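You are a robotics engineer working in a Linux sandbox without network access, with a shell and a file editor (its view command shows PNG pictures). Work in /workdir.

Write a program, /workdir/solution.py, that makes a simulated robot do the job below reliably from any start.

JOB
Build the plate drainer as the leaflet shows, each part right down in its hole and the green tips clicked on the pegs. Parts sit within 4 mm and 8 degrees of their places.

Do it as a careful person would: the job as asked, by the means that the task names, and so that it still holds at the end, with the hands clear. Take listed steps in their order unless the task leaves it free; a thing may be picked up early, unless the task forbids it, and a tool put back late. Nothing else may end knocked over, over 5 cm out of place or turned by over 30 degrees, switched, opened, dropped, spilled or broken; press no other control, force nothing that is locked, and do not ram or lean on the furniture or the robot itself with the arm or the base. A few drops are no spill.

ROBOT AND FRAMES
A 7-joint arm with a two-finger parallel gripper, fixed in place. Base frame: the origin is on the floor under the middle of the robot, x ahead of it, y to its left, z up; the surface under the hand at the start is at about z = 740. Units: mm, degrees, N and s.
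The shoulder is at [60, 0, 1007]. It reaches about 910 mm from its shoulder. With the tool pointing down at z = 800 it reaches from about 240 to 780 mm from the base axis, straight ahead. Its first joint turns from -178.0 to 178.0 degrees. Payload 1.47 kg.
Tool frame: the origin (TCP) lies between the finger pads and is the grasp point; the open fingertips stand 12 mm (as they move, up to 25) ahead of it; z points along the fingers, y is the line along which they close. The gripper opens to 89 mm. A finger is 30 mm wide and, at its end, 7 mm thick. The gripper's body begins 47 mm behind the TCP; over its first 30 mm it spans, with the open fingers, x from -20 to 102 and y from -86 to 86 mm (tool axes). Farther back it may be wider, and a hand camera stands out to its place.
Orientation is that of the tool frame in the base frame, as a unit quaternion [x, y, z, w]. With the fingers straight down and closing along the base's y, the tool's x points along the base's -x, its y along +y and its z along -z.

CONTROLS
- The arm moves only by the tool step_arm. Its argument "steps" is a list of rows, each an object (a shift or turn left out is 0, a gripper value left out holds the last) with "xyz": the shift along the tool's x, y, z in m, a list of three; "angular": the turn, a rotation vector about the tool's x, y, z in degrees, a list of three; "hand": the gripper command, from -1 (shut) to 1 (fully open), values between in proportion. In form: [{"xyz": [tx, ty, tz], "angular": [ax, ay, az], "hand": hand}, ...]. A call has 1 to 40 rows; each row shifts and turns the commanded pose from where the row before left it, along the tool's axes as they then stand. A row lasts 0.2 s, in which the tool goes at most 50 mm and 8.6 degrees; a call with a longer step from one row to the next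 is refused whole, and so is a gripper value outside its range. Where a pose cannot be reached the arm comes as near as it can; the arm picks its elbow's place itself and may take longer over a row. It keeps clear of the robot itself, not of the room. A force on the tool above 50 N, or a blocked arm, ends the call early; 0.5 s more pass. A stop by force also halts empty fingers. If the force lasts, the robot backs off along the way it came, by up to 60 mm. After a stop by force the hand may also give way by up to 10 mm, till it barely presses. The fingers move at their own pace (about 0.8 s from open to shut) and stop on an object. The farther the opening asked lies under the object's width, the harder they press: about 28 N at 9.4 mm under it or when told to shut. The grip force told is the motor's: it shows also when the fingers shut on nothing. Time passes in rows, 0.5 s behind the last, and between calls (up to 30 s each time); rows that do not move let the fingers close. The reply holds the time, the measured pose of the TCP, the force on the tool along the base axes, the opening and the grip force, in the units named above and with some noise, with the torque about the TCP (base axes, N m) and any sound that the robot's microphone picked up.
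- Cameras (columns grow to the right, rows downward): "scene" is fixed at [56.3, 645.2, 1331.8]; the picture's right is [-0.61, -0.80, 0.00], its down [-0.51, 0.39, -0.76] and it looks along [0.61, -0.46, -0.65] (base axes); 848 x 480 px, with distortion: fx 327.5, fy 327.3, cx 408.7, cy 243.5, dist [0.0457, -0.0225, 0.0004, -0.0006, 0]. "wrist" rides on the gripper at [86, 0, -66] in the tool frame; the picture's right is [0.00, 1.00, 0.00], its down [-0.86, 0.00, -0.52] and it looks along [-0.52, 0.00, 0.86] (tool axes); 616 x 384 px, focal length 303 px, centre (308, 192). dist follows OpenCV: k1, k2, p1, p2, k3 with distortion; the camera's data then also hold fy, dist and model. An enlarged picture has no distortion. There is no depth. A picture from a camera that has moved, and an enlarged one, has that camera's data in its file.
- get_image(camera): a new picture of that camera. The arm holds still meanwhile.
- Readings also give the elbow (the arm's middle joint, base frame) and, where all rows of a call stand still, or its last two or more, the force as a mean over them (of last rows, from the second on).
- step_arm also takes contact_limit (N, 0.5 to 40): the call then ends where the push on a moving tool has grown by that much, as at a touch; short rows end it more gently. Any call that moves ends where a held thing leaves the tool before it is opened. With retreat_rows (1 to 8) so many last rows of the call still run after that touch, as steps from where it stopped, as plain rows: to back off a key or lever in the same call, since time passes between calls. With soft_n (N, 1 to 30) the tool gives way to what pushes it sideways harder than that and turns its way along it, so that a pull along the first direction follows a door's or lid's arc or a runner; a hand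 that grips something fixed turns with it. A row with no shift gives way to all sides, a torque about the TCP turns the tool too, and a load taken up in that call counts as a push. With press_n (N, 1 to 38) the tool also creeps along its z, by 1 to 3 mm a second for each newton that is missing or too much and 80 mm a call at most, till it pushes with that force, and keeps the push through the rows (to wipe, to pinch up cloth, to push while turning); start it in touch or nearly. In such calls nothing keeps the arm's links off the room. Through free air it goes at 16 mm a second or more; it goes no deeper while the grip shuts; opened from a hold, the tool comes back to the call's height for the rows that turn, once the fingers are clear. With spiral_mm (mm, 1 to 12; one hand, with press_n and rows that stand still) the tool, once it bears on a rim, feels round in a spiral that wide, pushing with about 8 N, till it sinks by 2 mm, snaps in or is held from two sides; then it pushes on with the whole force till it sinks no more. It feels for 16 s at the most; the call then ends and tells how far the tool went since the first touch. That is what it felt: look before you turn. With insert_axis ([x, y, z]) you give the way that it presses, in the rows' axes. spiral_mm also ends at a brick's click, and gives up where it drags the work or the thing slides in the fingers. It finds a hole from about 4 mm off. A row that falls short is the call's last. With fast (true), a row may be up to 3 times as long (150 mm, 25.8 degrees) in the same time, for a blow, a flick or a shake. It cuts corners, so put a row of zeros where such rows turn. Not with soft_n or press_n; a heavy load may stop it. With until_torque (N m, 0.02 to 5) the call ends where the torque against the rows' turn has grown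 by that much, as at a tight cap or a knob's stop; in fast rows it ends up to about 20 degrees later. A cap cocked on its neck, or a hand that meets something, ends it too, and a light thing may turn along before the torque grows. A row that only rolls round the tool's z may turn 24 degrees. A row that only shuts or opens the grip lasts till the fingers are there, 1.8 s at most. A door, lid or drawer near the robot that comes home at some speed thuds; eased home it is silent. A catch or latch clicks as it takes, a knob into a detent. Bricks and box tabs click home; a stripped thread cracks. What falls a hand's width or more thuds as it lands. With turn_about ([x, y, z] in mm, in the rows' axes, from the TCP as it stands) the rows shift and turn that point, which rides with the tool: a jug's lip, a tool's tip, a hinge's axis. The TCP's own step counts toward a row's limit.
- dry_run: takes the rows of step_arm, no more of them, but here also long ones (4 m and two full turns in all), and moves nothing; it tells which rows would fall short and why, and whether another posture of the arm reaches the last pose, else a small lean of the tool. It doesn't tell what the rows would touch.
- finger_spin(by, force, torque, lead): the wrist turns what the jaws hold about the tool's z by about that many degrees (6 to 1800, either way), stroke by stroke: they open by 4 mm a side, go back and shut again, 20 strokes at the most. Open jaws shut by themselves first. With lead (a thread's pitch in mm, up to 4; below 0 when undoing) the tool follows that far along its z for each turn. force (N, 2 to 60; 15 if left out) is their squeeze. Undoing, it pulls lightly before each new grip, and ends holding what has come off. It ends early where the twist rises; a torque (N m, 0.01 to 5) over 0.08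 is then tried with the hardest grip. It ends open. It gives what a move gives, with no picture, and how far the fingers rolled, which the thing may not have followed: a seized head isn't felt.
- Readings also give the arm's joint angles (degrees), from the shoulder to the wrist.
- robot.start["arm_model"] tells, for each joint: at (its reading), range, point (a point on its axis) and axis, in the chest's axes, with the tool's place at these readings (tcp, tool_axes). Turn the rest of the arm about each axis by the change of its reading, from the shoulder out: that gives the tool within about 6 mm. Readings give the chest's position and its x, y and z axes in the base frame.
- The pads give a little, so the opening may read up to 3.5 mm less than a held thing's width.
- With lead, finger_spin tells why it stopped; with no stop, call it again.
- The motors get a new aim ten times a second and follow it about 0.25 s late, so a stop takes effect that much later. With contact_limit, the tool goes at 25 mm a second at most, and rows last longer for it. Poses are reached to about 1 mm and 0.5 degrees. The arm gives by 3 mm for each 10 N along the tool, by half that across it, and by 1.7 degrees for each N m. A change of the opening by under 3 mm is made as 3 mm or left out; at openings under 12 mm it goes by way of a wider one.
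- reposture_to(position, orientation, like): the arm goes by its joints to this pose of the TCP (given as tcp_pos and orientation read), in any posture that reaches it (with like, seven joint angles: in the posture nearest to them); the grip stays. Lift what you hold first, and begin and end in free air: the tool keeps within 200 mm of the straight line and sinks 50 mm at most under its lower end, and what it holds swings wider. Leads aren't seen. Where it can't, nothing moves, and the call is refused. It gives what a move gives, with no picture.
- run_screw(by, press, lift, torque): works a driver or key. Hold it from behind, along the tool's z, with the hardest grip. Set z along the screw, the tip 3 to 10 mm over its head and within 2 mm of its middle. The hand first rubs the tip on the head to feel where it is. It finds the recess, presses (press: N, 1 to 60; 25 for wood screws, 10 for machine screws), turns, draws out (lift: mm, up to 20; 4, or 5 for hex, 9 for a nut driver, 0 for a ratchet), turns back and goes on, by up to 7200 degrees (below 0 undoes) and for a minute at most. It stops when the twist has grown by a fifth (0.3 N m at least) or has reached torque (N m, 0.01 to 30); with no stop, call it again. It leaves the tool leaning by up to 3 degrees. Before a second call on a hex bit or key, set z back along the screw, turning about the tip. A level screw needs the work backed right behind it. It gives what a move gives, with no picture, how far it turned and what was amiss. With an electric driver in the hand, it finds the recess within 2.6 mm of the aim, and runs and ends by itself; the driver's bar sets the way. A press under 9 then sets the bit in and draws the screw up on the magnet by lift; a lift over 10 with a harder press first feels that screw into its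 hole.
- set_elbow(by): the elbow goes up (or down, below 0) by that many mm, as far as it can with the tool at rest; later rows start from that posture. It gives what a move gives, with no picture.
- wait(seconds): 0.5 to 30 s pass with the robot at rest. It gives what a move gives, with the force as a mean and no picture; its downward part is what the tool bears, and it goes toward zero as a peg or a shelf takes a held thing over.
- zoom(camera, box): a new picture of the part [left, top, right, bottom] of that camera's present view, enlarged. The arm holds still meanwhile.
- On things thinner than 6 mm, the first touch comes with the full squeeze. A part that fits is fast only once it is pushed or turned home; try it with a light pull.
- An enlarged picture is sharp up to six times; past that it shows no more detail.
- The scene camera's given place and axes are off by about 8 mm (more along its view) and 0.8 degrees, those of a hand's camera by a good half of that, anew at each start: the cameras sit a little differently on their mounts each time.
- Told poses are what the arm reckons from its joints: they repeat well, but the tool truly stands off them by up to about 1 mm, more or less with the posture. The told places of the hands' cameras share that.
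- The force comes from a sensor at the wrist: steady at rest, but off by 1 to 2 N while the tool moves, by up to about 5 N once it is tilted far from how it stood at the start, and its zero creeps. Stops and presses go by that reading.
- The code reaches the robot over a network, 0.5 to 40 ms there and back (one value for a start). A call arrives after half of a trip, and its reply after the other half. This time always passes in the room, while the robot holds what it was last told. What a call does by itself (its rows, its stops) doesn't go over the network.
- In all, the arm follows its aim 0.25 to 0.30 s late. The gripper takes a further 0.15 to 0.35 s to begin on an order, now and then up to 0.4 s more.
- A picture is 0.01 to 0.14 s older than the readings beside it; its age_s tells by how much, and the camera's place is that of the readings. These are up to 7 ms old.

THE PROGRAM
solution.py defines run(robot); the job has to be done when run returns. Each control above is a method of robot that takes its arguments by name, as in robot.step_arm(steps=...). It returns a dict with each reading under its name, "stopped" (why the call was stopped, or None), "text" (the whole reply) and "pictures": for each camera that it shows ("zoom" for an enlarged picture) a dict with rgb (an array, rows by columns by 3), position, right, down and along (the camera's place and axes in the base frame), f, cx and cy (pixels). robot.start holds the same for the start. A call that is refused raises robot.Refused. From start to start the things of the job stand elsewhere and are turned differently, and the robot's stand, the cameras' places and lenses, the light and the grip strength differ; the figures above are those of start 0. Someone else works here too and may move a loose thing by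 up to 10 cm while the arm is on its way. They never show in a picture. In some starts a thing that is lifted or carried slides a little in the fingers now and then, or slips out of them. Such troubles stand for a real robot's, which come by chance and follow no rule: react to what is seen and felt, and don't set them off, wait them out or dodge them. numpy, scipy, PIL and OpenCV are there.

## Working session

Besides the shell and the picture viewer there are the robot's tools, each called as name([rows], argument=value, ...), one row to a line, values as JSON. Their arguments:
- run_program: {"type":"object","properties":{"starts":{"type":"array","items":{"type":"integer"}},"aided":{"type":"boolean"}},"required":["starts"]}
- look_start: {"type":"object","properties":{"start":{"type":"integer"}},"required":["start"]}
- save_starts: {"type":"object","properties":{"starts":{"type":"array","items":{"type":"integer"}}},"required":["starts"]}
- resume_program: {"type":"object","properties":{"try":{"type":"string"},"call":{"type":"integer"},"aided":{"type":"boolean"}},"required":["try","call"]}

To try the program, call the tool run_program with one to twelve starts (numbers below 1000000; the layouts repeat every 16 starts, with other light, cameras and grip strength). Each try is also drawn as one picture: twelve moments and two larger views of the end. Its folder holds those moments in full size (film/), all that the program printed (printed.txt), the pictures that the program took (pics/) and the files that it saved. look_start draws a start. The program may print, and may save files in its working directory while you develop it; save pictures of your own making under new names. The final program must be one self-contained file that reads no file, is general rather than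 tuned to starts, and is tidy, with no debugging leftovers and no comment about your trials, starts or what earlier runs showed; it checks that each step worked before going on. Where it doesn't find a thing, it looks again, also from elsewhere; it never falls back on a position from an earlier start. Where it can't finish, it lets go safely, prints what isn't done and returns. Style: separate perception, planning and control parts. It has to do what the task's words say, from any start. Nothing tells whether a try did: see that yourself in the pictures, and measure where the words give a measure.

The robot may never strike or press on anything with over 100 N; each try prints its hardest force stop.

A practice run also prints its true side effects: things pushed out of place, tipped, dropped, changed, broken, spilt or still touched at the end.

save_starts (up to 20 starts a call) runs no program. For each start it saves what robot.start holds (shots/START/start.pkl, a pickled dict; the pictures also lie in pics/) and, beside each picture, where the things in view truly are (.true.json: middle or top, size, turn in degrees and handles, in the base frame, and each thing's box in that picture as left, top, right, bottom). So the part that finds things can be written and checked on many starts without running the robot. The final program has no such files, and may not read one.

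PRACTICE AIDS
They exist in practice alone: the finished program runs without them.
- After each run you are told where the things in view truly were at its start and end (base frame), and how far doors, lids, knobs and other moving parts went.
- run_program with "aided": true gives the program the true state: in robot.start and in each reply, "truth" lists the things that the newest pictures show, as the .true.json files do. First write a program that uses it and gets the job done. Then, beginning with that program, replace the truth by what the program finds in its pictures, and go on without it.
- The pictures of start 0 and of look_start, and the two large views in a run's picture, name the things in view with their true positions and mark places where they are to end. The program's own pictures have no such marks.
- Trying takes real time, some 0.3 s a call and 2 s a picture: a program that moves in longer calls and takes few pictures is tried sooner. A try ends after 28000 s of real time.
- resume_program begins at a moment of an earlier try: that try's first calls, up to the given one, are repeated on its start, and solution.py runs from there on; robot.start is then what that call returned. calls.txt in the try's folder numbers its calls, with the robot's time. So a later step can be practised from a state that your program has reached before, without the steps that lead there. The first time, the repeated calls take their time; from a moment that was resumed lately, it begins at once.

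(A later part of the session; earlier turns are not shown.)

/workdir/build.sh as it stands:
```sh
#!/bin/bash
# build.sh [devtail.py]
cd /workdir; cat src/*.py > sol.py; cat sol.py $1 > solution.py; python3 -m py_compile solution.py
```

```bash
cd /workdir && cat src/60_job.py src/70_build.py
```

```text
# =============================================================================
# The job
# =============================================================================

TOUCH, FEEL, FIRM_FEEL = 6.0, 4.0, 7.0
PUSHES, CLICK_PUSHES, FINGERTIP_PUSHES = (8.0, 14.0), (14.0, 17.0, 20.0), (16.0, 22.0, 28.0, 34.0)
PROUD = 2.4
# How far to the side of a mouth a part is tried; before each group of tries there is a new look.
PECKS = [[(0, 0)], [(0, 0)] * 2] + [points[:, :2] for points in (circle(0.7, 0, 3), circle(1.3, 0, 3), -circle(1.3, 0, 3))]
# Where to look for parts, in the board's frame: the mat's ends, then the rest of the table.
AREAS = [(-10, -320), (-10, 310), (200, -380), (-60, 0), (200, 380), (0, -560), (0, 560)]


class Surveyor(Mover):
    """Carries the camera about and keeps the room's picture up to date."""

    def __init__(self, robot):
        super().__init__(robot)
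        self.start = robot.start
        self.camera = Camera(robot, self.arm)

    def look_from_round(self, target, distance, count, margin=None):
        views = []
        for _ in range(count):
            tool = self.room.viewpoint(self.arm.aim, target, distance, self.arm.opening,
                                       [origin(view.pose) for view in views])
            if tool is not None and self.try_travel(tool):
                views.append(self.camera.look_at(target[None], margin) if margin else self.camera.look())
        return views

    def find_board(self):
        room, level = self.room, TABLE_GUESS + MAT_THICKNESS + BOARD_THICKNESS
        # Until the table has been seen, the hand stays above anything that may stand on it.
        room.fixtures = [Slab(shift((0, 0, level)), (-3000, -3000, -50), (3000, 3000, 110))]
        self.arm.grip(12.0)
        seen = recognise_board(self.camera.whole, level)
        hints = [spot for name in ("wrist", "scene") for spot in wood_centres(self.start["pictures"][name], level)]
        hints += [place(shift(self.kinematics.shoulder * (1, 1, 0)) @ turn(Z, bearing), (470, 0, level))
                  for bearing in (0, 40, 80, 120, -40, -80, -120)]
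        while seen is None and hints:
            spot = hints.pop(0)
            if length((spot - self.kinematics.shoulder)[:2]) < 750:
                for view in self.look_from_round(spot, 380, 1):
                    seen = recognise_board(view, level)
        if seen is None:
            raise Trouble("the board was not found")
        board, side, sightings = seen[0], np.sign(self.kinematics.twist(self.arm.aim)), []
        for twist, tilt, distance in ((120, 0, 350), (75, 25, 450), (25, -12, 340), (-15, 20, 260), (-70, 5, 400),
                                      (-20, 0, 380), (20, 15, 300), (50, 0, 400)):
            tool = looking_at(origin(board), distance, self.kinematics.bearing(board) + side * twist, tilt)
            if len(sightings) < 5 and np.isfinite(room.costs(tool[None, None], 12.0)[0]) and self.try_travel(tool):
                view = self.camera.look()
                seen = recognise_board(view, level)
                sightings += [(view, *seen[1:])] if seen else []
        if len(sightings) < 3:
            raise Trouble("the board's holes show in too few pictures")
        views = [sighting[0] for sighting in sightings]
        self.camera.white = white_of(views)
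        room.board = calibrate(sightings, board, self.camera)
        for view in views:
            view.forget()
        return views

    def map_table(self, views):
        """Enters the table, the mat, the board and the leaflet's stand in the room."""
        room, board = self.room, self.room.board
        room.table_level = board[2, 3] - BOARD_THICKNESS - MAT_THICKNESS
        room.supports = [Slab(find_mat(views, board).pose, (*-MAT_HALF, -MAT_THICKNESS), (*MAT_HALF, 0)),
                         Slab(board, (*-BOARD_HALF, -BOARD_THICKNESS), (*BOARD_HALF, 0))]
        leaflet = find_leaflet(views, board)
        if leaflet.quality > GOOD_FIT:
            room.fixtures.append(Slab(leaflet.pose, (-LEAFLET_HALF - 5, -10, -150),
                                      (LEAFLET_HALF + 5, LEAFLET_HEIGHT + 5, 5)))
        else:
            room.fixtures.append(Slab(board, (BOARD_HALF[0] + 45, -250, -50), (500, 250, 260)))

    def missing(self, kind):
        return KIT[kind] - sum(part.kind is kind for part in self.room.parts)

    def is_new(self, fit, least=GOOD_FIT):
        return fit.quality > least and fit.views >= 2 and not self.room.is_taken(fit.kind, fit.pose)

    def spot_parts(self, kind, views, centre, radius, step, in_holder=False):
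        """Fits of a kind that stand or lie round the centre, the best first."""
        room = self.room
        spots = room.spots(centre, radius, step * (2 if kind is POT else 1))
        square = heading(room.board[:3, 0]) + np.array([0, 90])
        guesses = resting_poses(kind, views, spots, kind.standing, [0] if kind.round else square)
        floor = room.table_level + MAT_THICKNESS + HOLDER_HEIGHT if in_holder else None
        if in_holder and not kind.round:
            return find_racked_hoops(views, guesses, floor)
        if not in_holder:
            guesses = np.r_[guesses, resting_poses(kind, views, spots, kind.lying, np.arange(0, 360, 15))]
        if kind in (TIP, POT):
            guesses = np.r_[guesses, resting_poses(kind, views, spots, kind.inverted, [0])]
        return discover(kind, views, guesses, step / (1 if kind is POT else 2), 2 * self.missing(kind) + 2, floor)

    def spot_askew(self, kind, views, centre, radius):
        """Fits of a kind that lie any way at all round the centre, as after a fall."""
        if not len(kind.shank) or len(views) < 2:
            return []
        shanks = np.concatenate([shanks_between(*pair) for pair in combinations(views, 2)])
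        shanks = shanks[length((origin(shanks) - centre)[:, :2]) < radius + 40]
        shanks = shanks[self.room.is_open(origin(shanks))]
        guesses = askew_poses(kind, views, shanks) if len(shanks) else shanks
        points = place(guesses, kind.balls[::4, :3])
        guesses = guesses[(points[..., 2] > self.room.level_at(points) - 8).all(1)]
        return discover(kind, views, guesses, 3.5, 5, askew=True)

    def survey(self):
        room = self.room
        self.map_table(self.find_board())
        seen = {}
        for kind in (PEG, INSERT, POT, TIP, LOW_HOOP):
            for area in AREAS if kind.round else AREAS[1::-1] + AREAS[2:]:
                if self.missing(kind):
                    centre = place(room.board, (*area, 0))
                    if area not in seen:
                        seen[area] = self.look_from_round(centre, 380, 3)
                    radius = 300 if kind.round else 170
                    for fit in self.spot_parts(kind, seen[area], centre, radius, 6.0, kind in HELD_UPRIGHT):
                        if self.missing(fit.kind) and (self.is_new(fit) or not kind.round):
                            room.parts.append(Part(fit.kind, fit.pose))
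        # Now that it is known what stands on the table, the hand may go down between.
        del room.fixtures[0]
        for part in room.parts:
            if part.in_holder:
                half = abs(part.kind.feet).max(0)[:2] + (11 if part.kind.round else 17)
                foot = shift(origin(part.pose)) @ turn(Z, heading(part.pose[:3, 0]))
                room.fixtures.append(Slab(foot, (*-half, 0), (*half, HOLDER_HEIGHT)))

    def hunt(self, kind, near):
        """Looks for a missing part, first near a place and then all over the table."""
        room = self.room
        centres = [near] + sorted(place(room.board, [(*area, 0) for area in AREAS]), key=lambda c: length(c - near))
        for index, centre in enumerate(centres):
            centre, radius = np.array([*centre[:2], room.board[2, 3]]), 220 if index else 170
            views = self.look_from_round(centre, 380 if index else 320, 3)
            fits = self.spot_parts(kind, views, centre, radius, 6.0) + self.spot_askew(kind, views, centre, radius)
            seen = {}
            for fit in sorted(fits, key=lambda fit: -fit.quality):
                part = Part(kind, fit.pose, stray=True)
                if (self.is_new(fit, FAIR_FIT) and len(seen) < 3 and max(seen.values(), default=0) < CLEAR_FIT
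                        and all(length(part.middle - other.middle) > 15 for other in seen)):
                    seen[part] = self.inspect(part, views)
            if max(seen.values(), default=0) > GOOD_FIT:
                room.parts.append(max(seen, key=seen.get))
                return

    def track_board(self, views):
        """Follows the board if the pictures show that it has been pushed; tells whether it has."""
        board = self.room.board
        fit, unmoved = find_board_again(views, board), refine(BOARD, views, board, (0.5, 0.5, 0.3, 0.01, 0.01, 0.1))
        pushed = fit.quality > max(GOOD_FIT, unmoved.quality + 0.1)
        if pushed:
            self.room.move_board(fit.pose)
        return pushed

    def relocate(self, part):
        self.room.parts.remove(part)
        self.track_board(self.look_from_round(origin(self.room.board), 400, 2))
        self.hunt(part.kind, part.middle)

    def inspect(self, part, earlier=()):
        """Looks closely from two sides at how a part lies; returns the quality of the fit."""
        kind = part.kind
        views = self.look_from_round(part.middle, 220 + kind.size, 2, kind.size + 20)
        fits = self.spot_parts(kind, views, part.middle, 12, 4.0)
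        askew = best_fit(kind, views + list(earlier), part.pose[None], 2.5, (5, 5, 5, 8, 8, 8))
        askew = refine(kind, views, askew.pose, (1, 1, 1, 2, 2, 2))
        fit = fits[0] if fits and fits[0].quality > askew.quality - 0.05 else askew
        part.pose, part.seen_closely = fit.pose, True
        return fit.quality if fit.views else 0.0

    def confirm(self, part):
        """Takes a last look at a part from where the hand is, and at the hoops that lean beside it."""
        views = [self.camera.look_at(part.balls()[:, :3], 20.0)]
        for other in self.room.parts:
            if (other is not part and other.in_holder and other.seat is None and not other.kind.round
                    and length(other.middle - part.middle) < 55):
                fit = fit_in_holder(other.kind, views, other.pose)
                other.pose = fit.pose if fit.quality > GOOD_FIT + 0.1 else other.pose
        fit = (fit_in_holder if part.in_holder else fit_at_rest)(part.kind, views, part.pose)
        if fit.quality < FAIR_FIT or not fit.views:
            raise Lost(part)
        part.pose = fit.pose


class Builder(Surveyor):
    """Fetches the parts and puts them in their seats."""

    def __init__(self, robot):
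        super().__init__(robot)
        self.to_do, self.failed_picks = leaflet_steps(), []

    def mouth_of(self, seat):
        """The frame of a seat's mouth, upright."""
        host = seat.host.part.pose if seat.host else self.room.board
        return shift(place(host, seat.mouth)) @ turn(Z, heading(self.room.board[:3, 0]))

    def home_of(self, seat):
        return self.mouth_of(seat) @ shift(-seat.depth * Z)

    # ---- taking and leaving

    def choose(self, seat):
        """A loose part for the seat, and how to take it: a stray, as it may be in the way; else the nearest,
        unless another is much easier."""
        if self.missing(seat.kind):
            self.hunt(seat.kind, origin(self.arm.aim))
        loose = [part for part in self.room.parts if part.kind is seat.kind and part.seat is None]
        loose.sort(key=lambda part: (not part.stray, not part.upright, length(part.middle - origin(self.room.board))))
        best = None, Plan()
        for part in loose:
            if not (part.upright or part.seen_closely or self.inspect(part) > GOOD_FIT):
                raise Lost(part)
            plan = Planner(self.room, part, self.failed_picks).plan(self.home_of(seat), seat.depth + LOOK_GAP)
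            best = (part, plan) if plan.cost < best[1].cost else best
            if plan.cost < (LAST_RESORT if part.stray else EASY):
                break
        if best[0] is None:
            raise Trouble(f"no {seat.kind.name} could be {'reached' if loose else 'found'}")
        return best

    def close_in(self, tool, part, grasp):
        """Brings the open fingers round a part; False if they meet something on the way."""
        arm = self.arm
        if not arm.move(tool @ shift(-40 * Z), contact_limit=TOUCH):
            return False
        if grasp.width > 12 or self.room.hand_clearance(shift(-2.5 * Z) @ tool[None], grasp.opening, part)[0] > 0:
            return arm.move(tool, 10.0, contact_limit=TOUCH)
        # A thin part that lies flat is only gripped well with the fingertips right down on its support.
        arm.tare()
        if not arm.move(shift(3 * Z) @ tool, 10.0, contact_limit=TOUCH):
            return False
        arm.press(2.0, 7.0)
        return True

    def take(self, part, plan):
        """Picks a part up; False if the hand can't get there, or a last look shows that it has no room."""
        arm, grasp = self.arm, plan.grasp
        in_part = inverse(part.pose) @ plan.tool
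        self.straighten(40)
        arm.grip(grasp.opening)
        self.failed_picks.append(plan.tool)
        if not self.try_travel(plan.tool @ shift(-STAND_OFF * Z)):
            return False
        self.confirm(part)
        tool = part.pose @ in_part
        if self.room.hand_clearance(shift(2 * Z) @ tool @ shift(np.outer((0, -20, -40), Z)), grasp.opening, part).min() < 0:
            return False
        if not (self.close_in(tool, part, grasp) and abs(arm.grip(0.0) - grasp.width + 1) < 3):
            arm.grip(grasp.opening)
            arm.move(tool @ shift(-STAND_OFF * Z))
            raise Lost(part)
        self.failed_picks.pop()
        # The fingers draw the part to their middle; across them it stays where it was.
        self.in_tool = shift(origin(inverse(arm.pose) @ tool) * (1, 0, 1)) @ inverse(in_part)
        self.held, self.grasp = part, grasp
        self.carry(shift(self.room.way_out(arm.aim, grasp.width, part, self.in_tool)) @ arm.aim, 10.0)
        return True

    def let_go(self):
        arm = self.arm
        self.held.pose, self.held.seen_closely, self.held = self.held_pose, False, None
        arm.grip(self.grasp.opening)
        arm.move(arm.aim @ shift(-STAND_OFF * Z), 20.0)

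    def best_spin(self, pose, lift):
        """The turn of the held part about its own axis that suits that pose best, or None if none does."""
        grasp = Grasp(inverse(self.in_tool), self.grasp.width, self.grasp.opening)
        plan = Planner(self.room, self.held).hold(pose, grasp, lift, least=-3.0)
        return inverse(pose) @ plan.tool @ self.in_tool if np.isfinite(plan.cost) else None

    def put_down(self, pose):
        spin = self.best_spin(pose, 40.0)
        pose = pose if spin is None else pose @ spin
        self.travel(shift(LOOK_GAP * Z) @ pose @ inverse(self.in_tool))
        self.arm.tare()
        self.look_in_hand([self.camera.look_at(self.held_points(), 10.0)])
        self.carry(shift(6 * Z) @ pose @ inverse(self.in_tool), contact_limit=TOUCH)
        self.arm.press(2.5, 20.0)
        self.check_hold()
        self.let_go()

    def set_aside(self):
        """Lowers the held part on a free spot as it hangs, and returns it."""
        part = self.held
        self.put_down(Planner(self.room, part).over_free_spot(self.held_pose))
        return part

    # ---- seating

    def held_points(self):
        return place(self.held_pose, self.held.kind.balls[:, :3])

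    def look_in_hand(self, views, doubt=1.0):
        """Finds how the held part lies in the fingers."""
        tool, pose = self.arm.pose, self.held_pose
        rod, across = pose[:3, :3] @ self.grasp.rod, tool[:3, 1]
        pads = pose_from([rod, across, np.cross(rod, across)], place(pose, self.grasp.point))
        fit = fit_in_hand(self.held.kind, views, pose, pads, doubt)
        if fit.quality < GOOD_FIT + 0.05:
            fit = fit_in_hand(self.held.kind, views + [self.camera.look()], pose, pads, doubt)
        self.in_tool = inverse(tool) @ fit.pose
        return fit

    def fit_seated(self, seat, views, rise):
        """Fits the part in a seat, which may stand proud by up to rise."""
        home = self.home_of(seat)
        pivot = shift(origin(seat.host.part.pose) - origin(home)) @ home if seat.host else home
        return fit_in_seat(seat.kind, views, home, pivot, None if seat.kind is TIP else self.mouth_of(seat)[2, 3], rise)

    def fit_bearer(self, seat, views):
        """Fits what a seat is on: the board or another part."""
        if seat.host:
            return self.fit_seated(seat.host, views, 0)
        return refine(BOARD, views, self.room.board, (2, 2, 0.7, 0.01, 0.01, 0.1), self.mouth_of(seat))

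    def look_at_mouth(self, seat, views):
        fit = self.fit_bearer(seat, views)
        if fit.quality < CLEAR_FIT and self.track_board([self.camera.look()]):
            fit = self.fit_bearer(seat, views)
        if fit.quality < POOR_FIT:
            return self.mouth_of(seat)
        if seat.host:
            seat.host.part.pose = fit.pose
        return shift(place(fit.pose, seat.mouth)) @ turn(Z, heading(fit.pose[:3, 0]))

    def line_up(self, seat, mouth, doubt):
        """Holds the part over the mouth and looks at both, anew if the part has slid far in the fingers.
        Returns the mouth's frame and the part's turn in it."""
        kind = self.held.kind
        for _ in range(3):
            spin = self.best_spin(self.home_of(seat), seat.depth + LOOK_GAP)
            if spin is None or not self.try_travel(mouth @ shift(LOOK_GAP * Z) @ spin @ inverse(self.in_tool)):
                raise Lost(self.set_aside())
            expected = self.held_points()
            ends = np.vstack([place(mouth, kind.feet), place(self.held_pose, kind.feet)])
            views = [self.camera.look_at(np.vstack([ends, expected]), 14.0)]
            if kind is PEG:
                views.append(self.camera.look_at(ends, 14.0))
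            self.look_in_hand(views, doubt)
            if length(self.held_points() - expected).max() < 8:
                break
        return self.look_at_mouth(seat, views), spin

    def sunk(self, mouth):
        """How far the held part is in the mouth."""
        return -place(inverse(mouth) @ self.held_pose, self.held.kind.feet)[:, 2].min()

    def push_home(self, seat, mouth, snaps):
        """Pushes a part that has entered its seat; tells whether it is felt, or a tip heard, to be right down."""
        arm = self.arm

        def is_home():
            return arm.snaps > snaps if seat.kind is TIP else self.sunk(mouth) > seat.depth - PROUD

        if seat.depth - self.sunk(mouth) > 40:
            arm.move(shift((self.sunk(mouth) - seat.depth + 5) * Z) @ arm.aim, 10.0, contact_limit=TOUCH)
        for force in CLICK_PUSHES if seat.kind is TIP else PUSHES:
            arm.press(force, seat.depth - self.sunk(mouth) + 3)
            if is_home():
                break
        arm.ease()
        return is_home()

    def insert(self, seat):
        """Brings the held part over its seat and feels its way in; tells whether it was felt to be right down."""
        arm, mouth, doubt, snaps = self.arm, self.mouth_of(seat), 1.0, self.arm.snaps
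        for asides in PECKS:
            mouth, spin = self.line_up(seat, mouth, doubt)
            arm.tare()
            for aside in asides:
                for height in (10, 5, 2.5):
                    self.carry(mouth @ shift((*aside, height)) @ spin @ inverse(self.in_tool))
                arm.press(FIRM_FEEL if seat.kind is TIP else FEEL, 8.0)
                self.check_hold()
                if self.sunk(mouth) > 3.5 or arm.snaps > snaps:
                    home = self.push_home(seat, mouth, snaps)
                    # A tip that sticks on its peg would draw the peg out if it were lifted again.
                    least = 0.0 if seat.kind is TIP else 0.55 * seat.depth
                    if arm.snaps > snaps or least < self.sunk(mouth) < seat.depth + 8:
                        return home
                if seat.host is None and self.sunk(mouth) < 6:
                    # It stands on the board, which tells how far it sticks out of the fingers.
                    self.in_tool, doubt = inverse(arm.pose) @ shift(self.sunk(mouth) * Z) @ self.held_pose, 0.3
                self.carry(shift((10 + max(0.0, self.sunk(mouth))) * Z) @ arm.pose)
        raise Lost(self.set_aside())

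    def click_with_fingertips(self, seat):
        """Pushes on a tip that the grip alone did not click; tells whether it is down now."""
        arm, snaps, part = self.arm, self.arm.snaps, seat.part
        on_top = Grasp(shift((TIP.height + 12) * Z) @ DOWN @ shift(-fingertip(0.0) * Z), 0.0, 0.0)
        arm.grip(0.0)
        self.travel(Planner(self.room, part).hold(self.home_of(seat) @ shift(8 * Z), on_top).tool)
        arm.tare()
        arm.press(FEEL, 30.0)
        for force in FINGERTIP_PUSHES:
            arm.press(force, 5.0)
            top = place(arm.pose, fingertip(0.0) * Z)[2] - place(self.home_of(seat), TIP.height * Z)[2]
            if arm.snaps > snaps or top < 0:
                break
        arm.ease()
        arm.move(shift(STAND_OFF * Z) @ arm.aim, 20.0)
        return arm.snaps > snaps or abs(top) < PROUD

    def rise_in_seat(self, seat, views):
        """How far the pictures show a part to stand proud of its seat; inf if they don't show it there."""
        down, free = (self.fit_seated(seat, views, rise) for rise in (0, 20))
        fit = down if down.quality > free.quality - 0.03 else free
        if fit.quality < FAIR_FIT:
            return np.inf
        seat.part.pose = fit.pose
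        return fit.pose[2, 3] - self.home_of(seat)[2, 3]

    def check_seat(self, seat, allowed):
        """Looks whether a part is down in its seat to within so many mm: from here, and if in doubt from
        two more sides."""
        part = seat.part
        rise = self.rise_in_seat(seat, [self.camera.look_at(part.balls()[:, :3], 15.0)])
        if rise > allowed:
            rise = self.rise_in_seat(seat, self.look_from_round(part.middle, 200 + part.kind.size, 2,
                                                                part.kind.size + 15))
        if rise == np.inf:
            raise Lost(part)
        return rise <= allowed

    def try_seat(self, seat):
        """One go at a seat; tells whether it is filled now."""
        part, plan = self.choose(seat)
        if not self.take(part, plan):
            return False
        if plan.stopover is not None:
            self.put_down(plan.stopover)
            return False
        try:
            felt_home = self.insert(seat)
            self.let_go()
        except Lost:
            # If it has slipped out right over its seat, it may have dropped in.
            if length((part.middle - origin(self.home_of(seat)))[:2]) > 8:
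                raise
            felt_home = False
            self.arm.move(self.arm.aim @ shift(-STAND_OFF * Z), 20.0)
        part.seat, seat.part = seat, part
        if seat.kind is not TIP:
            return self.check_seat(seat, 2 * PROUD if felt_home else PROUD)
        for _ in range(3):
            self.check_seat(seat, seat.depth + 3)
            if felt_home or self.click_with_fingertips(seat):
                return True
        raise Trouble(f"{seat.name} does not click")

    def fill(self, seat):
        self.failed_picks = []
        for _ in range(10):
            lost = None
            try:
                if self.try_seat(seat):
                    return
            except Lost as trouble:
                lost = trouble.part
            if seat.part:
                seat.part.seat, seat.part = None, None
            if lost:
                self.relocate(lost)
        raise Trouble(f"{seat.name} could not be put in")

    def build(self):
        self.survey()
        while self.to_do:
            self.fill(self.to_do[0])
            del self.to_do[0]

    def withdraw(self):
        """Sets down what is still held, if need be right where the hand is, and lifts the hand clear."""
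        if self.held:
            with suppress(Trouble):
                self.set_aside()
        if self.held:
            self.arm.move(shift((self.room.table_level - self.arm.aim[2, 3]) * Z) @ self.arm.aim, contact_limit=TOUCH)
            self.let_go()
        self.arm.move(shift(100 * Z) @ self.arm.aim)


def run(robot):
    builder = Builder(robot)
    try:
        builder.build()
        print("The plate drainer is built.")
    except (Trouble, robot.Refused) as trouble:
        print(f"Stopped: {trouble}. Not done: {', '.join(seat.name for seat in builder.to_do)}.")
    builder.withdraw()
```

```bash
cd /workdir && cat dev_tail.py mkdev.py lf.sh t30.py t28.py dv.py ed.py
```

```text
import pickle,time,traceback
from PIL import Image
np.set_printoptions(precision=2,suppress=True,linewidth=170)
DEV=dict(seat='survey',n=0,depth=0,B=None,trace=[],save=True)
class Rec:
    def __init__(s,robot): s.r=robot; s.start=robot.start; s.Refused=robot.Refused; s.n=0
    def __getattr__(s,n):
        def f(**k):
            r=getattr(s.r,n)(**k); s.n+=1; DEV['call']=s.n
            if 'tcp_pos' in r:
                extra=[l for l in r['text'].split('\n') if l.split(':')[0] not in('stops so far','t','tcp_pos','orientation','wrist_force','mean force','torque','width','gripper_force','joint angles','elbow','chest position','chest axes',"joints allow a turn about the tool's z of")]
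                DEV['trace'].append((s.n,DEV['seat'],k,{a:b for a,b in r.items() if a not in('pictures','truth')}))
                if extra or r['stopped']: print('   #%d'%s.n,r['t'],extra,r['tcp_pos'],r['wrist_force'],r['width'])
            return r
        return f
def _draw(view,items):
    im=cv2.resize(view.rgb.astype(np.uint8),None,fx=2,fy=2,interpolation=cv2.INTER_CUBIC)
    for kind,pose,col in items:
        _,px,n,w=view.expect(kind.outline,pose)
        for p in px[w>0]: cv2.circle(im,(int(round(2*p[0]+.5)),int(round(2*p[1]+.5))),1,col,-1)
    return im
def _save(tag,views,items):
    DEV['n']+=1
    for i,v in enumerate(views):
        Image.fromarray(_draw(v,items)).save('o%03d_%s_%s%d.jpg'%(DEV['n'],DEV['seat'].replace(' ',''),tag,i),quality=85)
    B=DEV['B']
    pickle.dump(dict(views=[(v.rgb.astype(np.uint8),v.told,v.focal,v.centre,v.opening) for v in views],items=[(k.name,p) for k,p,c in items],tool=B.arm.pose,error=B.camera.error,white=B.camera.white,board=B.room.board,prior=DEV.get('prior')),open('o%03d_%s_%s.pkl'%(DEV['n'],DEV['seat'].replace(' ',''),tag),'wb'))
def _wrap(cls,name,before=None,after=None):
    f=getattr(cls,name)
    def g(s,*a,**k):
        st=before(s,*a,**k) if before else None
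        try: r=f(s,*a,**k)
        except Trouble as e:
            print('   !',name,repr(e)); raise
        if after: after(s,r,st,*a,**k)
        return r
    setattr(cls,name,g)
def _inb(p): return place(inverse(DEV['B'].room.board),p)
_refine=refine
def refine(kind,views,*a,**k):
    f=_refine(kind,views,*a,**k); DEV['last']=(f,views); return f
def _seat(s,seat): DEV['seat']=seat.name; print('==',seat.name,'t',s.arm.reply['t'],'#',DEV.get('call'))
_wrap(Builder,'fill',_seat)
def _surveyed(s,r,st):
    print('board',origin(s.room.board),round(heading(s.room.board[:3,0]),2),'cam',origin(s.camera.error),turn_of(s.camera.error),{k.name:s.missing(k) for k in KIT if s.missing(k)})
    print([(p.kind.name[:3],*_inb(p.middle).round().astype(int).tolist(),round(angle_between(axis_z(p.pose),Z))) for p in s.room.parts if not p.in_holder])
_wrap(Builder,'survey',None,_surveyed)
_wrap(Planner,'plan',lambda s,*a:time.process_time(),lambda s,r,st,*a:print('  plan %.1f lean %.0f twist %.0f grasp %d stop %s cpu %.1f'%(r.cost,angle_between(axis_z(r.tool),-Z),s.room.kinematics.twist(r.tool),s.part.kind.grasps.index(r.grasp),None if r.stopover is None else _inb(place(r.stopover,s.part.kind.middle)).round(),time.process_time()-st) if r.grasp else '  no plan'))
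_confirm=Builder.confirm
def _conf(s,part):
    p0=part.pose
    try: return _confirm(s,part)
    finally:
        f,views=DEV['last']; DEV['prior']=p0; _save('pick',views,[(f.kind,f.pose,(255,0,0))])
        print('  confirm q %.2f moved'%f.quality,place(f.pose,f.kind.middle)-place(p0,f.kind.middle),'tilt %.1f'%angle_between(axis_z(f.pose),Z))
Builder.confirm=_conf
def _inhand(s,r,st,views,*a):
    d=s.in_tool@inverse(st); DEV['hand']=r; DEV['prior']=s.arm.pose@st
    print('  inhand q %.2f foot'%r.quality,origin(s.in_tool)-origin(st),'rot',turn_of(d),'w',s.arm.opening)
_wrap(Builder,'look_in_hand',lambda s,*a:s.in_tool,_inhand)
def _mouth(s,r,st,seat,views):
    f=DEV['bearer']; DEV['mouth']=r; h=DEV['hand']
    print('  mouth q %.2f'%f.quality,origin(r)-origin(st),'tilt %.1f'%angle_between(axis_z(f.pose),Z))
    _save('seat',views,[(h.kind,h.pose,(255,0,0)),(f.kind,f.pose,(0,0,255))])
_wrap(Builder,'look_at_mouth',lambda s,seat,v:s.mouth_of(seat),_mouth)
_wrap(Builder,'fit_bearer',lambda s,*a:DEV.update(quiet=1),lambda s,r,*a:DEV.update(bearer=r,quiet=0))
def _pressed(s,r,st,force,*a,**k):
    B=DEV['B']
    if force>1.6 and B.held and 'mouth' in DEV:
        feet=lambda T:place(inverse(DEV['mouth'])@T@B.in_tool,B.held.kind.feet)
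        f0,f1=feet(st[0]),feet(s.pose); ref=np.abs(B.held.kind.feet)*np.sign(f0)*(1,0,0)
        print('  press %g #%d from'%(force,DEV['call']),(f0-ref).round(1).tolist(),'to',(f1-ref).round(1).tolist(),'F',s.reply['wrist_force'],'dt %.1f'%(s.reply['t']-st[1]))
_wrap(Arm,'press',lambda s,*a,**k:(s.pose,s.reply['t']),_pressed)
_wrap(Builder,'relocate',lambda s,p:print('  relocate',p.kind.name,_inb(p.middle).round()),lambda s,r,st,p:print('  ->',s.room.parts[-1].kind.name,_inb(s.room.parts[-1].middle).round(),round(angle_between(axis_z(s.room.parts[-1].pose),Z)),'missing',s.missing(p.kind)))
_wrap(Builder,'take',None,lambda s,r,st,*a:r or print('  take: no room'))
_wrap(Builder,'try_travel',None,lambda s,r,st,g:r or print('  NOWAY',_inb(origin(g)).round())); _wrap(Builder,'track_board',lambda s,v:s.room.board,lambda s,r,st,v:r and print('  BOARD moved',origin(inverse(st)@s.room.board),turn_of(inverse(st)@s.room.board)[2])); _wrap(Builder,'check_hold'); _wrap(Arm,'reposture',lambda s,*a:s.reply['joint angles'],lambda s,r,st,*a:print('  reposture',st[:3],'->',s.reply['joint angles'][:3]))
_wrap(Builder,'follow_route',None,lambda s,r,st,g:r or print('  SHORT',origin(inverse(g)@s.arm.pose).round(),turn_of(inverse(g)@s.arm.pose).round(),s.arm.reply['joint angles']))
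_wrap(Builder,'click_with_fingertips',None,lambda s,r,st,*a:print('  fingertips',r))
_fis=fit_in_seat
def fit_in_seat(kind,views,home,*a):
    f=_fis(kind,views,home,*a)
    if DEV.get('quiet'): return f
    DEV['prior']=home; a[-1] and _save('check',views,[(kind,f.pose,(255,0,0))])
    print('  check q %.2f off'%f.quality,place(inverse(home)@f.pose,kind.middle)-kind.middle,'tilt %.1f'%angle_between(axis_z(f.pose),Z)); return f
_wrap(Builder,'hunt',lambda s,k,n:print('  hunt',k.name,_inb(n).round()))
def _fl(fits): return [(round(float(f.quality),2),*_inb(place(f.pose,f.kind.middle)).round().astype(int).tolist(),round(angle_between(axis_z(f.pose),Z)),'' if DEV['B'].is_new(f,0) else 'X') for f in fits[:3]]
def _spotted(s,r,st,kind,views,*a): DEV['flat']=r; DEV['views']=views
_wrap(Builder,'spot_parts',None,_spotted)
def _askew(s,r,st,kind,views,centre,radius):
    print('    flat',_fl(DEV['flat']),'askew',_fl(r)); DEV['prior']=(centre,radius,[(p.kind.name,p.pose) for p in s.room.parts],kind.name)
    _save('hunt',views,[(f.kind,f.pose,c) for fs,c in((DEV['flat'],(255,0,0)),(r,(0,0,255))) for f in [f for f in fs if s.is_new(f,0.45)][:1]])
_wrap(Builder,'spot_askew',None,_askew)
def _insp(s,r,st,p,*a):
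    print('  inspect %.2f'%r,'flat',_fl(DEV['flat'][:1]),'askew',_fl([DEV['last'][0]]),axis_z(inverse(s.room.board)@p.pose)); _save('inspect',DEV['views'],[(p.kind,p.pose,(255,0,0))])
_wrap(Builder,'inspect',None,_insp)
_init=Builder.__init__
def _binit(s,robot): _init(s,robot); DEV['B']=s
Builder.__init__=_binit
_run=run
def _dump(s,seat):
    R=s.room
    pickle.dump(dict(board=R.board,level=R.table_level,parts=[(p.kind.name,p.pose,p.seat and p.seat.name) for p in R.parts],supports=[(x.pose,x.low,x.high) for x in R.supports],fixtures=[(x.pose,x.low,x.high) for x in R.fixtures],error=s.camera.error,white=s.camera.white,call=DEV.get('call'),start={k:v for k,v in s.start.items() if k!='pictures'}),open('state_%s.pkl'%seat.name.replace(' ',''),'wb'))
_wrap(Builder,'fill',_dump)
def run(robot):
    t=time.process_time()
    import sys,io
    out=sys.stdout; sys.stdout=buf=io.StringIO()
    try: _run(Rec(robot))
    except Exception: print(traceback.format_exc()[-1500:])
    sys.stdout=out; open('log.txt','w').write(buf.getvalue())
    L=buf.getvalue().split('\n'); print(*[l[:130] for l in L if not l.startswith(('  ','==','board','[','DROP'))][-4:],DEV['seat'],{w:sum(w in l for l in L) for w in('relocate','SHORT','no room','fingertips','press 4 ','press 7 ','check q','snap','DROP','FAILED','left the','NOWAY','BOARD') if any(w in l for l in L)})
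    print('cpu %.0f'%(time.process_time()-t),'calls',DEV.get('call'))
    pickle.dump(DEV['trace'],open('trace.pkl','wb'))
"""mkdev.py [resume=run:seat[:lost]] [drops=all|hoop,peg..] [seed=N] [upto=seatname] [extra=file] -> solution.py for practice"""
import sys,base64,os,pickle
o=dict(a.split('=') for a in sys.argv[1:])
os.system('./build.sh dev_tail.py')
s='\nOPT=%r\n'%o
if 'resume' in o:
    run,seat,*lost=o['resume'].split(':')
    b=open(f'runs/{run}/state_{seat}.pkl','rb').read(); print('call',pickle.loads(b)['call'])
    s+='import base64\nST=pickle.loads(base64.b64decode(%r))\n'%base64.b64encode(b)+'''
_init2=Builder.__init__
def _rinit(s,robot):
    st=dict(ST['start']); st.update(robot.set_elbow(by=0.1) if 'tcp_pos' not in robot.start else robot.start); st['pictures']=robot.get_image(camera='wrist')['pictures']; st['arm_model']=ST['start']['arm_model']; robot.start=st
    _init2(s,robot); R=s.room; KN={k.name:k for k in KIT}
    R.board,R.table_level=ST['board'],ST['level']; R.parts=[Part(KN[n],p) for n,p,_ in ST['parts']]
    R.supports=[Slab(*x) for x in ST['supports']]; R.fixtures=[Slab(*x) for x in ST['fixtures']]
    s.camera.error,s.camera.white=ST['error'],ST['white']
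    for p,(n,_,name) in zip(R.parts,ST['parts']):
        if name: p.seat=[x for x in s.to_do if x.name==name][0]; p.seat.part=p
    s.survey=lambda:None
    lost=OPT['resume'].split(':')[2:]
    if lost:
        def survey():
            DEV['seat']='lost'; kind=[x for x in s.to_do if x.part is None][0].kind
            p=min([p for p in R.parts if p.kind is kind and p.seat is None],key=lambda p:length((p.middle-origin(s.arm.pose))[:2]) if lost[0]=='near' else length(p.middle-origin(R.board)))
            p.pose=shift((origin(s.arm.pose)-p.middle)*(1,1,0))@p.pose; s.relocate(p)
        s.survey=survey
Builder.__init__=_rinit
'''
s+='''
_fill=Builder.fill
def _fill2(s,seat):
    if DEV.get('done') or seat.part or seat.kind in DEV.setdefault('skip',[]) or (seat.host and not seat.host.part): return
    if OPT.get('keep'):
        try: _fill(s,seat)
        except Trouble as e:
            print('FAILED',seat.name,e); DEV['skip'].append(seat.kind); DEV['done']=len(DEV['skip'])>=int(OPT['keep']); s.withdraw()
    else: _fill(s,seat)
    if seat.name.replace(' ','')==OPT.get('upto'): DEV['done']=True
Builder.fill=_fill2
'''
if 'drops' in o:
    s+='''
_way=Room.way_out; _follow=Arm.follow; _legs=Room.route
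def _way2(s,*a):
    rng=DEV.setdefault('rng',np.random.default_rng(int(OPT.get('seed',0))+int(abs(s.board[0,3])*1000))); name=DEV['seat']
    if name not in DEV.setdefault('dropped',[]) and (OPT['drops']=='all' or any(name.replace(' ','').startswith(k) for k in OPT['drops'].split(','))):
        DEV['dropped'].append(name)
        if rng.random()<float(OPT.get('p',1)): DEV['arm']='early' if rng.random()<float(OPT.get('early',.65)) else 'any'
    return _way(s,*a)
def _legs2(s,*a):
    legs=_legs(s,*a)
    how=DEV.pop('arm',None) if legs else None
    if how: DEV['left']=int(DEV['rng'].integers(0,min(sum(map(len,legs)),5 if how=='early' else 99)))
    return legs
def _follow2(s,poses,**k):
    if 'left' not in DEV: return _follow(s,poses,**k)
    n=DEV.pop('left')
    if n>=len(poses): DEV['left']=n-len(poses); return _follow(s,poses,**k)
    step=s.step; B=DEV['B']
    def st(rows,**k):
        rows[max(0,n-2)]['hand']=min(1,2*(B.grasp.width+8)/WIDEST-1); return step(rows,**k)
    s.step=st; _follow(s,poses[:n+1],**k); del s.step
    s.step([{}]*3); print('DROP',DEV['seat'],_inb(origin(s.pose)).round()); s.grip(0.0); return False
Room.way_out=_way2; Room.route=_legs2; Arm.follow=_follow2
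'''
if 'extra' in o: s+=open(o['extra']).read()
open('solution.py','a').write(s)
#!/bin/bash
# lf.sh run : only the seats with incidents
python3 - "$@" <<'P'
import sys,re
t=open(f'runs/{sys.argv[1]}/log.txt').read()
for b in t.split('\n== ')[1:]:
    name=b.split(' t ')[0].replace(' ','')
    if (len(sys.argv)>2 and name in sys.argv[2:]) or (len(sys.argv)==2 and re.search('DROP|relocate|FAILED|left the|BOARD',b)):
        L=[l for l in b.split('\n') if not re.match(r'   ! (check_hold|follow_route|travel|fill)|  reposture|  relocate|  hunt',l) and 'snap' not in l and 'thud' not in l]
        if len(sys.argv)==2: L=[l for l in L if not re.match(r'  (press|check q|inhand|mouth|confirm|inspect|plan)|    flat',l)]
        L=[re.sub(' +',' ',l.replace(", ''",'').replace('the commanded pose','').replace('the force on the tool changed by as much as was asked','contact'))[:int(__import__('os').environ.get('W',130))] for l in L]
        n=int(__import__('os').environ.get('N',14)); print('==','\n'.join(L[:n])+('\n ...(%d) '%len(L)+L[-1] if len(L)>n else ''))
P
from dv import *
for f in sorted(sum([glob.glob(a) for a in sys.argv[1:]],[])):
    d=load(f); n,p=d['items'][0]; k=KN[n]; B=d['board']; rng=np.random.default_rng(0); res=[]
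    q0=refine(k,d['vs'],p,(.3,)*6).quality
    for i in range(4):
        c=shift(place(p,k.middle)); q=c@shift(rng.normal(size=3)*2)@turn(rng.normal(size=3)*2)@inverse(c)@p
        res.append(best_fit(k.loose,d['vs'],q[None],2.5,(5,5,5,8,8,8),reaches=(3,2,1.5)))
    b=max(res,key=lambda f:f.quality); m=np.array([place(inverse(B)@f.pose,k.middle) for f in res])
    if q0>.5 or b.quality>.5: print(f[9:-12],'edge %.2f wire %.2f'%(q0,b.quality),place(inverse(B)@b.pose,k.middle).round(1),angle_between(axis_z(b.pose),Z).round(),'scatter %.1f'%np.ptp(m,axis=0).max())
from dv import *
# re-run saved hunts
for f in sorted(sum([glob.glob(a) for a in sys.argv[1:]],[])):
    d=load(f); run=f.split('/')[1]; R,cam,seats,st=state(run); centre,radius,parts,kn=d['prior']; kind=KN[kn]
    R.parts=[Part(KN[n],p) for n,p in parts]; R.board=d['board']
    S=Surveyor.__new__(Surveyor); S.room=R; t=time.time()
    fl=lambda fits:[(round(float(x.quality),2),*place(inverse(R.board)@x.pose,kind.middle).round().astype(int).tolist(),round(angle_between(axis_z(x.pose),Z))) for x in fits if S.is_new(x,.3)][:3]
    print(f[9:-9],fl(S.spot_parts(kind,d['vs'],centre,radius,6.0)),fl(S.spot_askew(kind,d['vs'],centre,radius)),'%.0fs'%(time.time()-t))
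import json,glob,pickle,os,time,sys
import numpy as np,cv2
from PIL import Image
from sol import *
np.set_printoptions(precision=2,suppress=True,linewidth=150)
class Cam:
    def __init__(s,error=None,white=None):
        s.error=np.eye(4) if error is None else error; s.white=np.ones(3,np.float32) if white is None else white
def pic(png):
    j=json.load(open(png[:-4]+'.json')); j=dict(j); j['rgb']=np.array(Image.open(png).convert('RGB')); return j
def mkview(t,cam):
    rgb,told,f,c,op=t
    return View(dict(rgb=rgb,right=told[:3,0],down=told[:3,1],along=told[:3,2],position=told[:3,3],f=f,cx=c[0]+.5,cy=c[1]+.5),cam,op)
def survey(path):
    d=pickle.load(open(path,'rb')); cam=Cam(d['error'],d['white'])
    return d['board'],cam,[mkview(t,cam) for t in d['views']]
def draw(view,items,scale=2,crop=None,floor=None):
    im=cv2.resize(view.rgb.astype(np.uint8),None,fx=scale,fy=scale,interpolation=cv2.INTER_CUBIC)
    for kind,pose,col in items:
        _,px,n,w=view.expect(kind.outline,pose,floor)
        for p in px[w>0]:
            q=((p+.5)*scale-.5); cv2.circle(im,(int(round(q[0])),int(round(q[1]))),0 if scale<3 else 1,col,-1)
    if crop is not None:
        c=(view.project(crop[0])+.5)*scale; r=crop[1]
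        im=cv2.getRectSubPix(im,(2*r,2*r),(float(c[0]),float(c[1])))
    return im
def sheet(ims,cols,out='tmp/m.png'):
    h=max(i.shape[0] for i in ims); w=max(i.shape[1] for i in ims); rows=(len(ims)+cols-1)//cols
    S=np.zeros((rows*h,cols*w,3),np.uint8)
    for k,i in enumerate(ims): S[k//cols*h:k//cols*h+i.shape[0],k%cols*w:k%cols*w+i.shape[1]]=i
    Image.fromarray(S).save(out)
NAMES={'cutlery pot':'pot','pot drain insert':'insert','peg tip':'tip','glass peg':'peg','tall plate hoop':'tall hoop','low saucer hoop':'low hoop'}
def truth(st):
    t=json.load(open(glob.glob(f'shots/{st%16}/pics/*scene.true.json')[0]))
    t=t.get('things',t) if isinstance(t,dict) else t
    return [(NAMES[x['name']],np.array(x['centre']),x['tilt'],x['yaw']) for x in t if x['name'] in NAMES]
def nearest(st,kind,pose):
    m=place(pose,kind.middle); c=[(length(x[1]-m),m-x[1],x[2]) for x in truth(st) if x[0]==kind.name]
    return min(c,key=lambda a:a[0])[1:] if c else None
def offline(st,path=None,cls=None):
    B,cam,vs=survey(path or f'runs/008_start{st}/survey.pkl')
    S=(cls or Surveyor).__new__(cls or Surveyor); start=pickle.load(open(f'shots/{st%16}/start.pkl','rb'))
    S.kinematics=Kinematics(start); S.room=Room(S.kinematics,740.); S.room.board=B; S.room.fixtures=[None]
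    S.find_board=lambda: vs[:5]
    sets=[vs[5:8],vs[8:11]]
    S.look_from_round=lambda c,d,n: sets.pop(0) if sets else []
    return S,vs
KN={k.name:k for k in KIT}; KN['board']=BOARD
def load(p):
    d=pickle.load(open(p,'rb')); cam=Cam(d['error'],d['white']); d['vs']=[mkview(t,cam) for t in d['views']]; return d
def state(run,seat='peg1'):
    d=pickle.load(open(f'runs/{run}/state_{seat}.pkl','rb')); R=Room(Kinematics(d['start']),d['level']); R.board=d['board']
    R.parts=[Part(KN[n],p) for n,p,s in d['parts']]; R.supports=[Slab(*s) for s in d['supports']]; R.fixtures=[Slab(*s) for s in d['fixtures']]
    seats=leaflet_steps()
    for p,(n,_,s) in zip(R.parts,d['parts']):
        if s: p.seat=[x for x in seats if x.name==s][0]; p.seat.part=p
    return R,Cam(d['error'],d['white']),seats,d
def runviews(run,cam,upto,opening=12.2):
    fs=[f for f in sorted(glob.glob(f'runs/{run}/pics/*.png')) if 'scene' not in f]
    return [View(pic(f),cam,opening) for f in fs[:upto]],fs[:upto]
def sub(path,a,b,count=1):
    path='/workdir/'+path; s=open(path).read(); assert a in s,(path,a); open(path,'w').write(s.replace(a,b,count))
def between(path,a,b,new):
    path='/workdir/'+path; s=open(path).read(); i=s.index(a); j=s.index(b,i+1) if b else len(s); open(path,'w').write(s[:i]+new+s[j:])
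G,K,V,P,C,J,B,D='src/10_geometry.py','src/20_kit.py','src/30_perception.py','src/40_planning.py','src/50_control.py','src/60_job.py','src/70_build.py','dev_tail.py'
```

```bash
cd /workdir && cp -r src tmp/src_021 && python3 mkdev.py && python3 -c "import ast;ast.parse(open('solution.py').read())"
```

```text
(no output)
```

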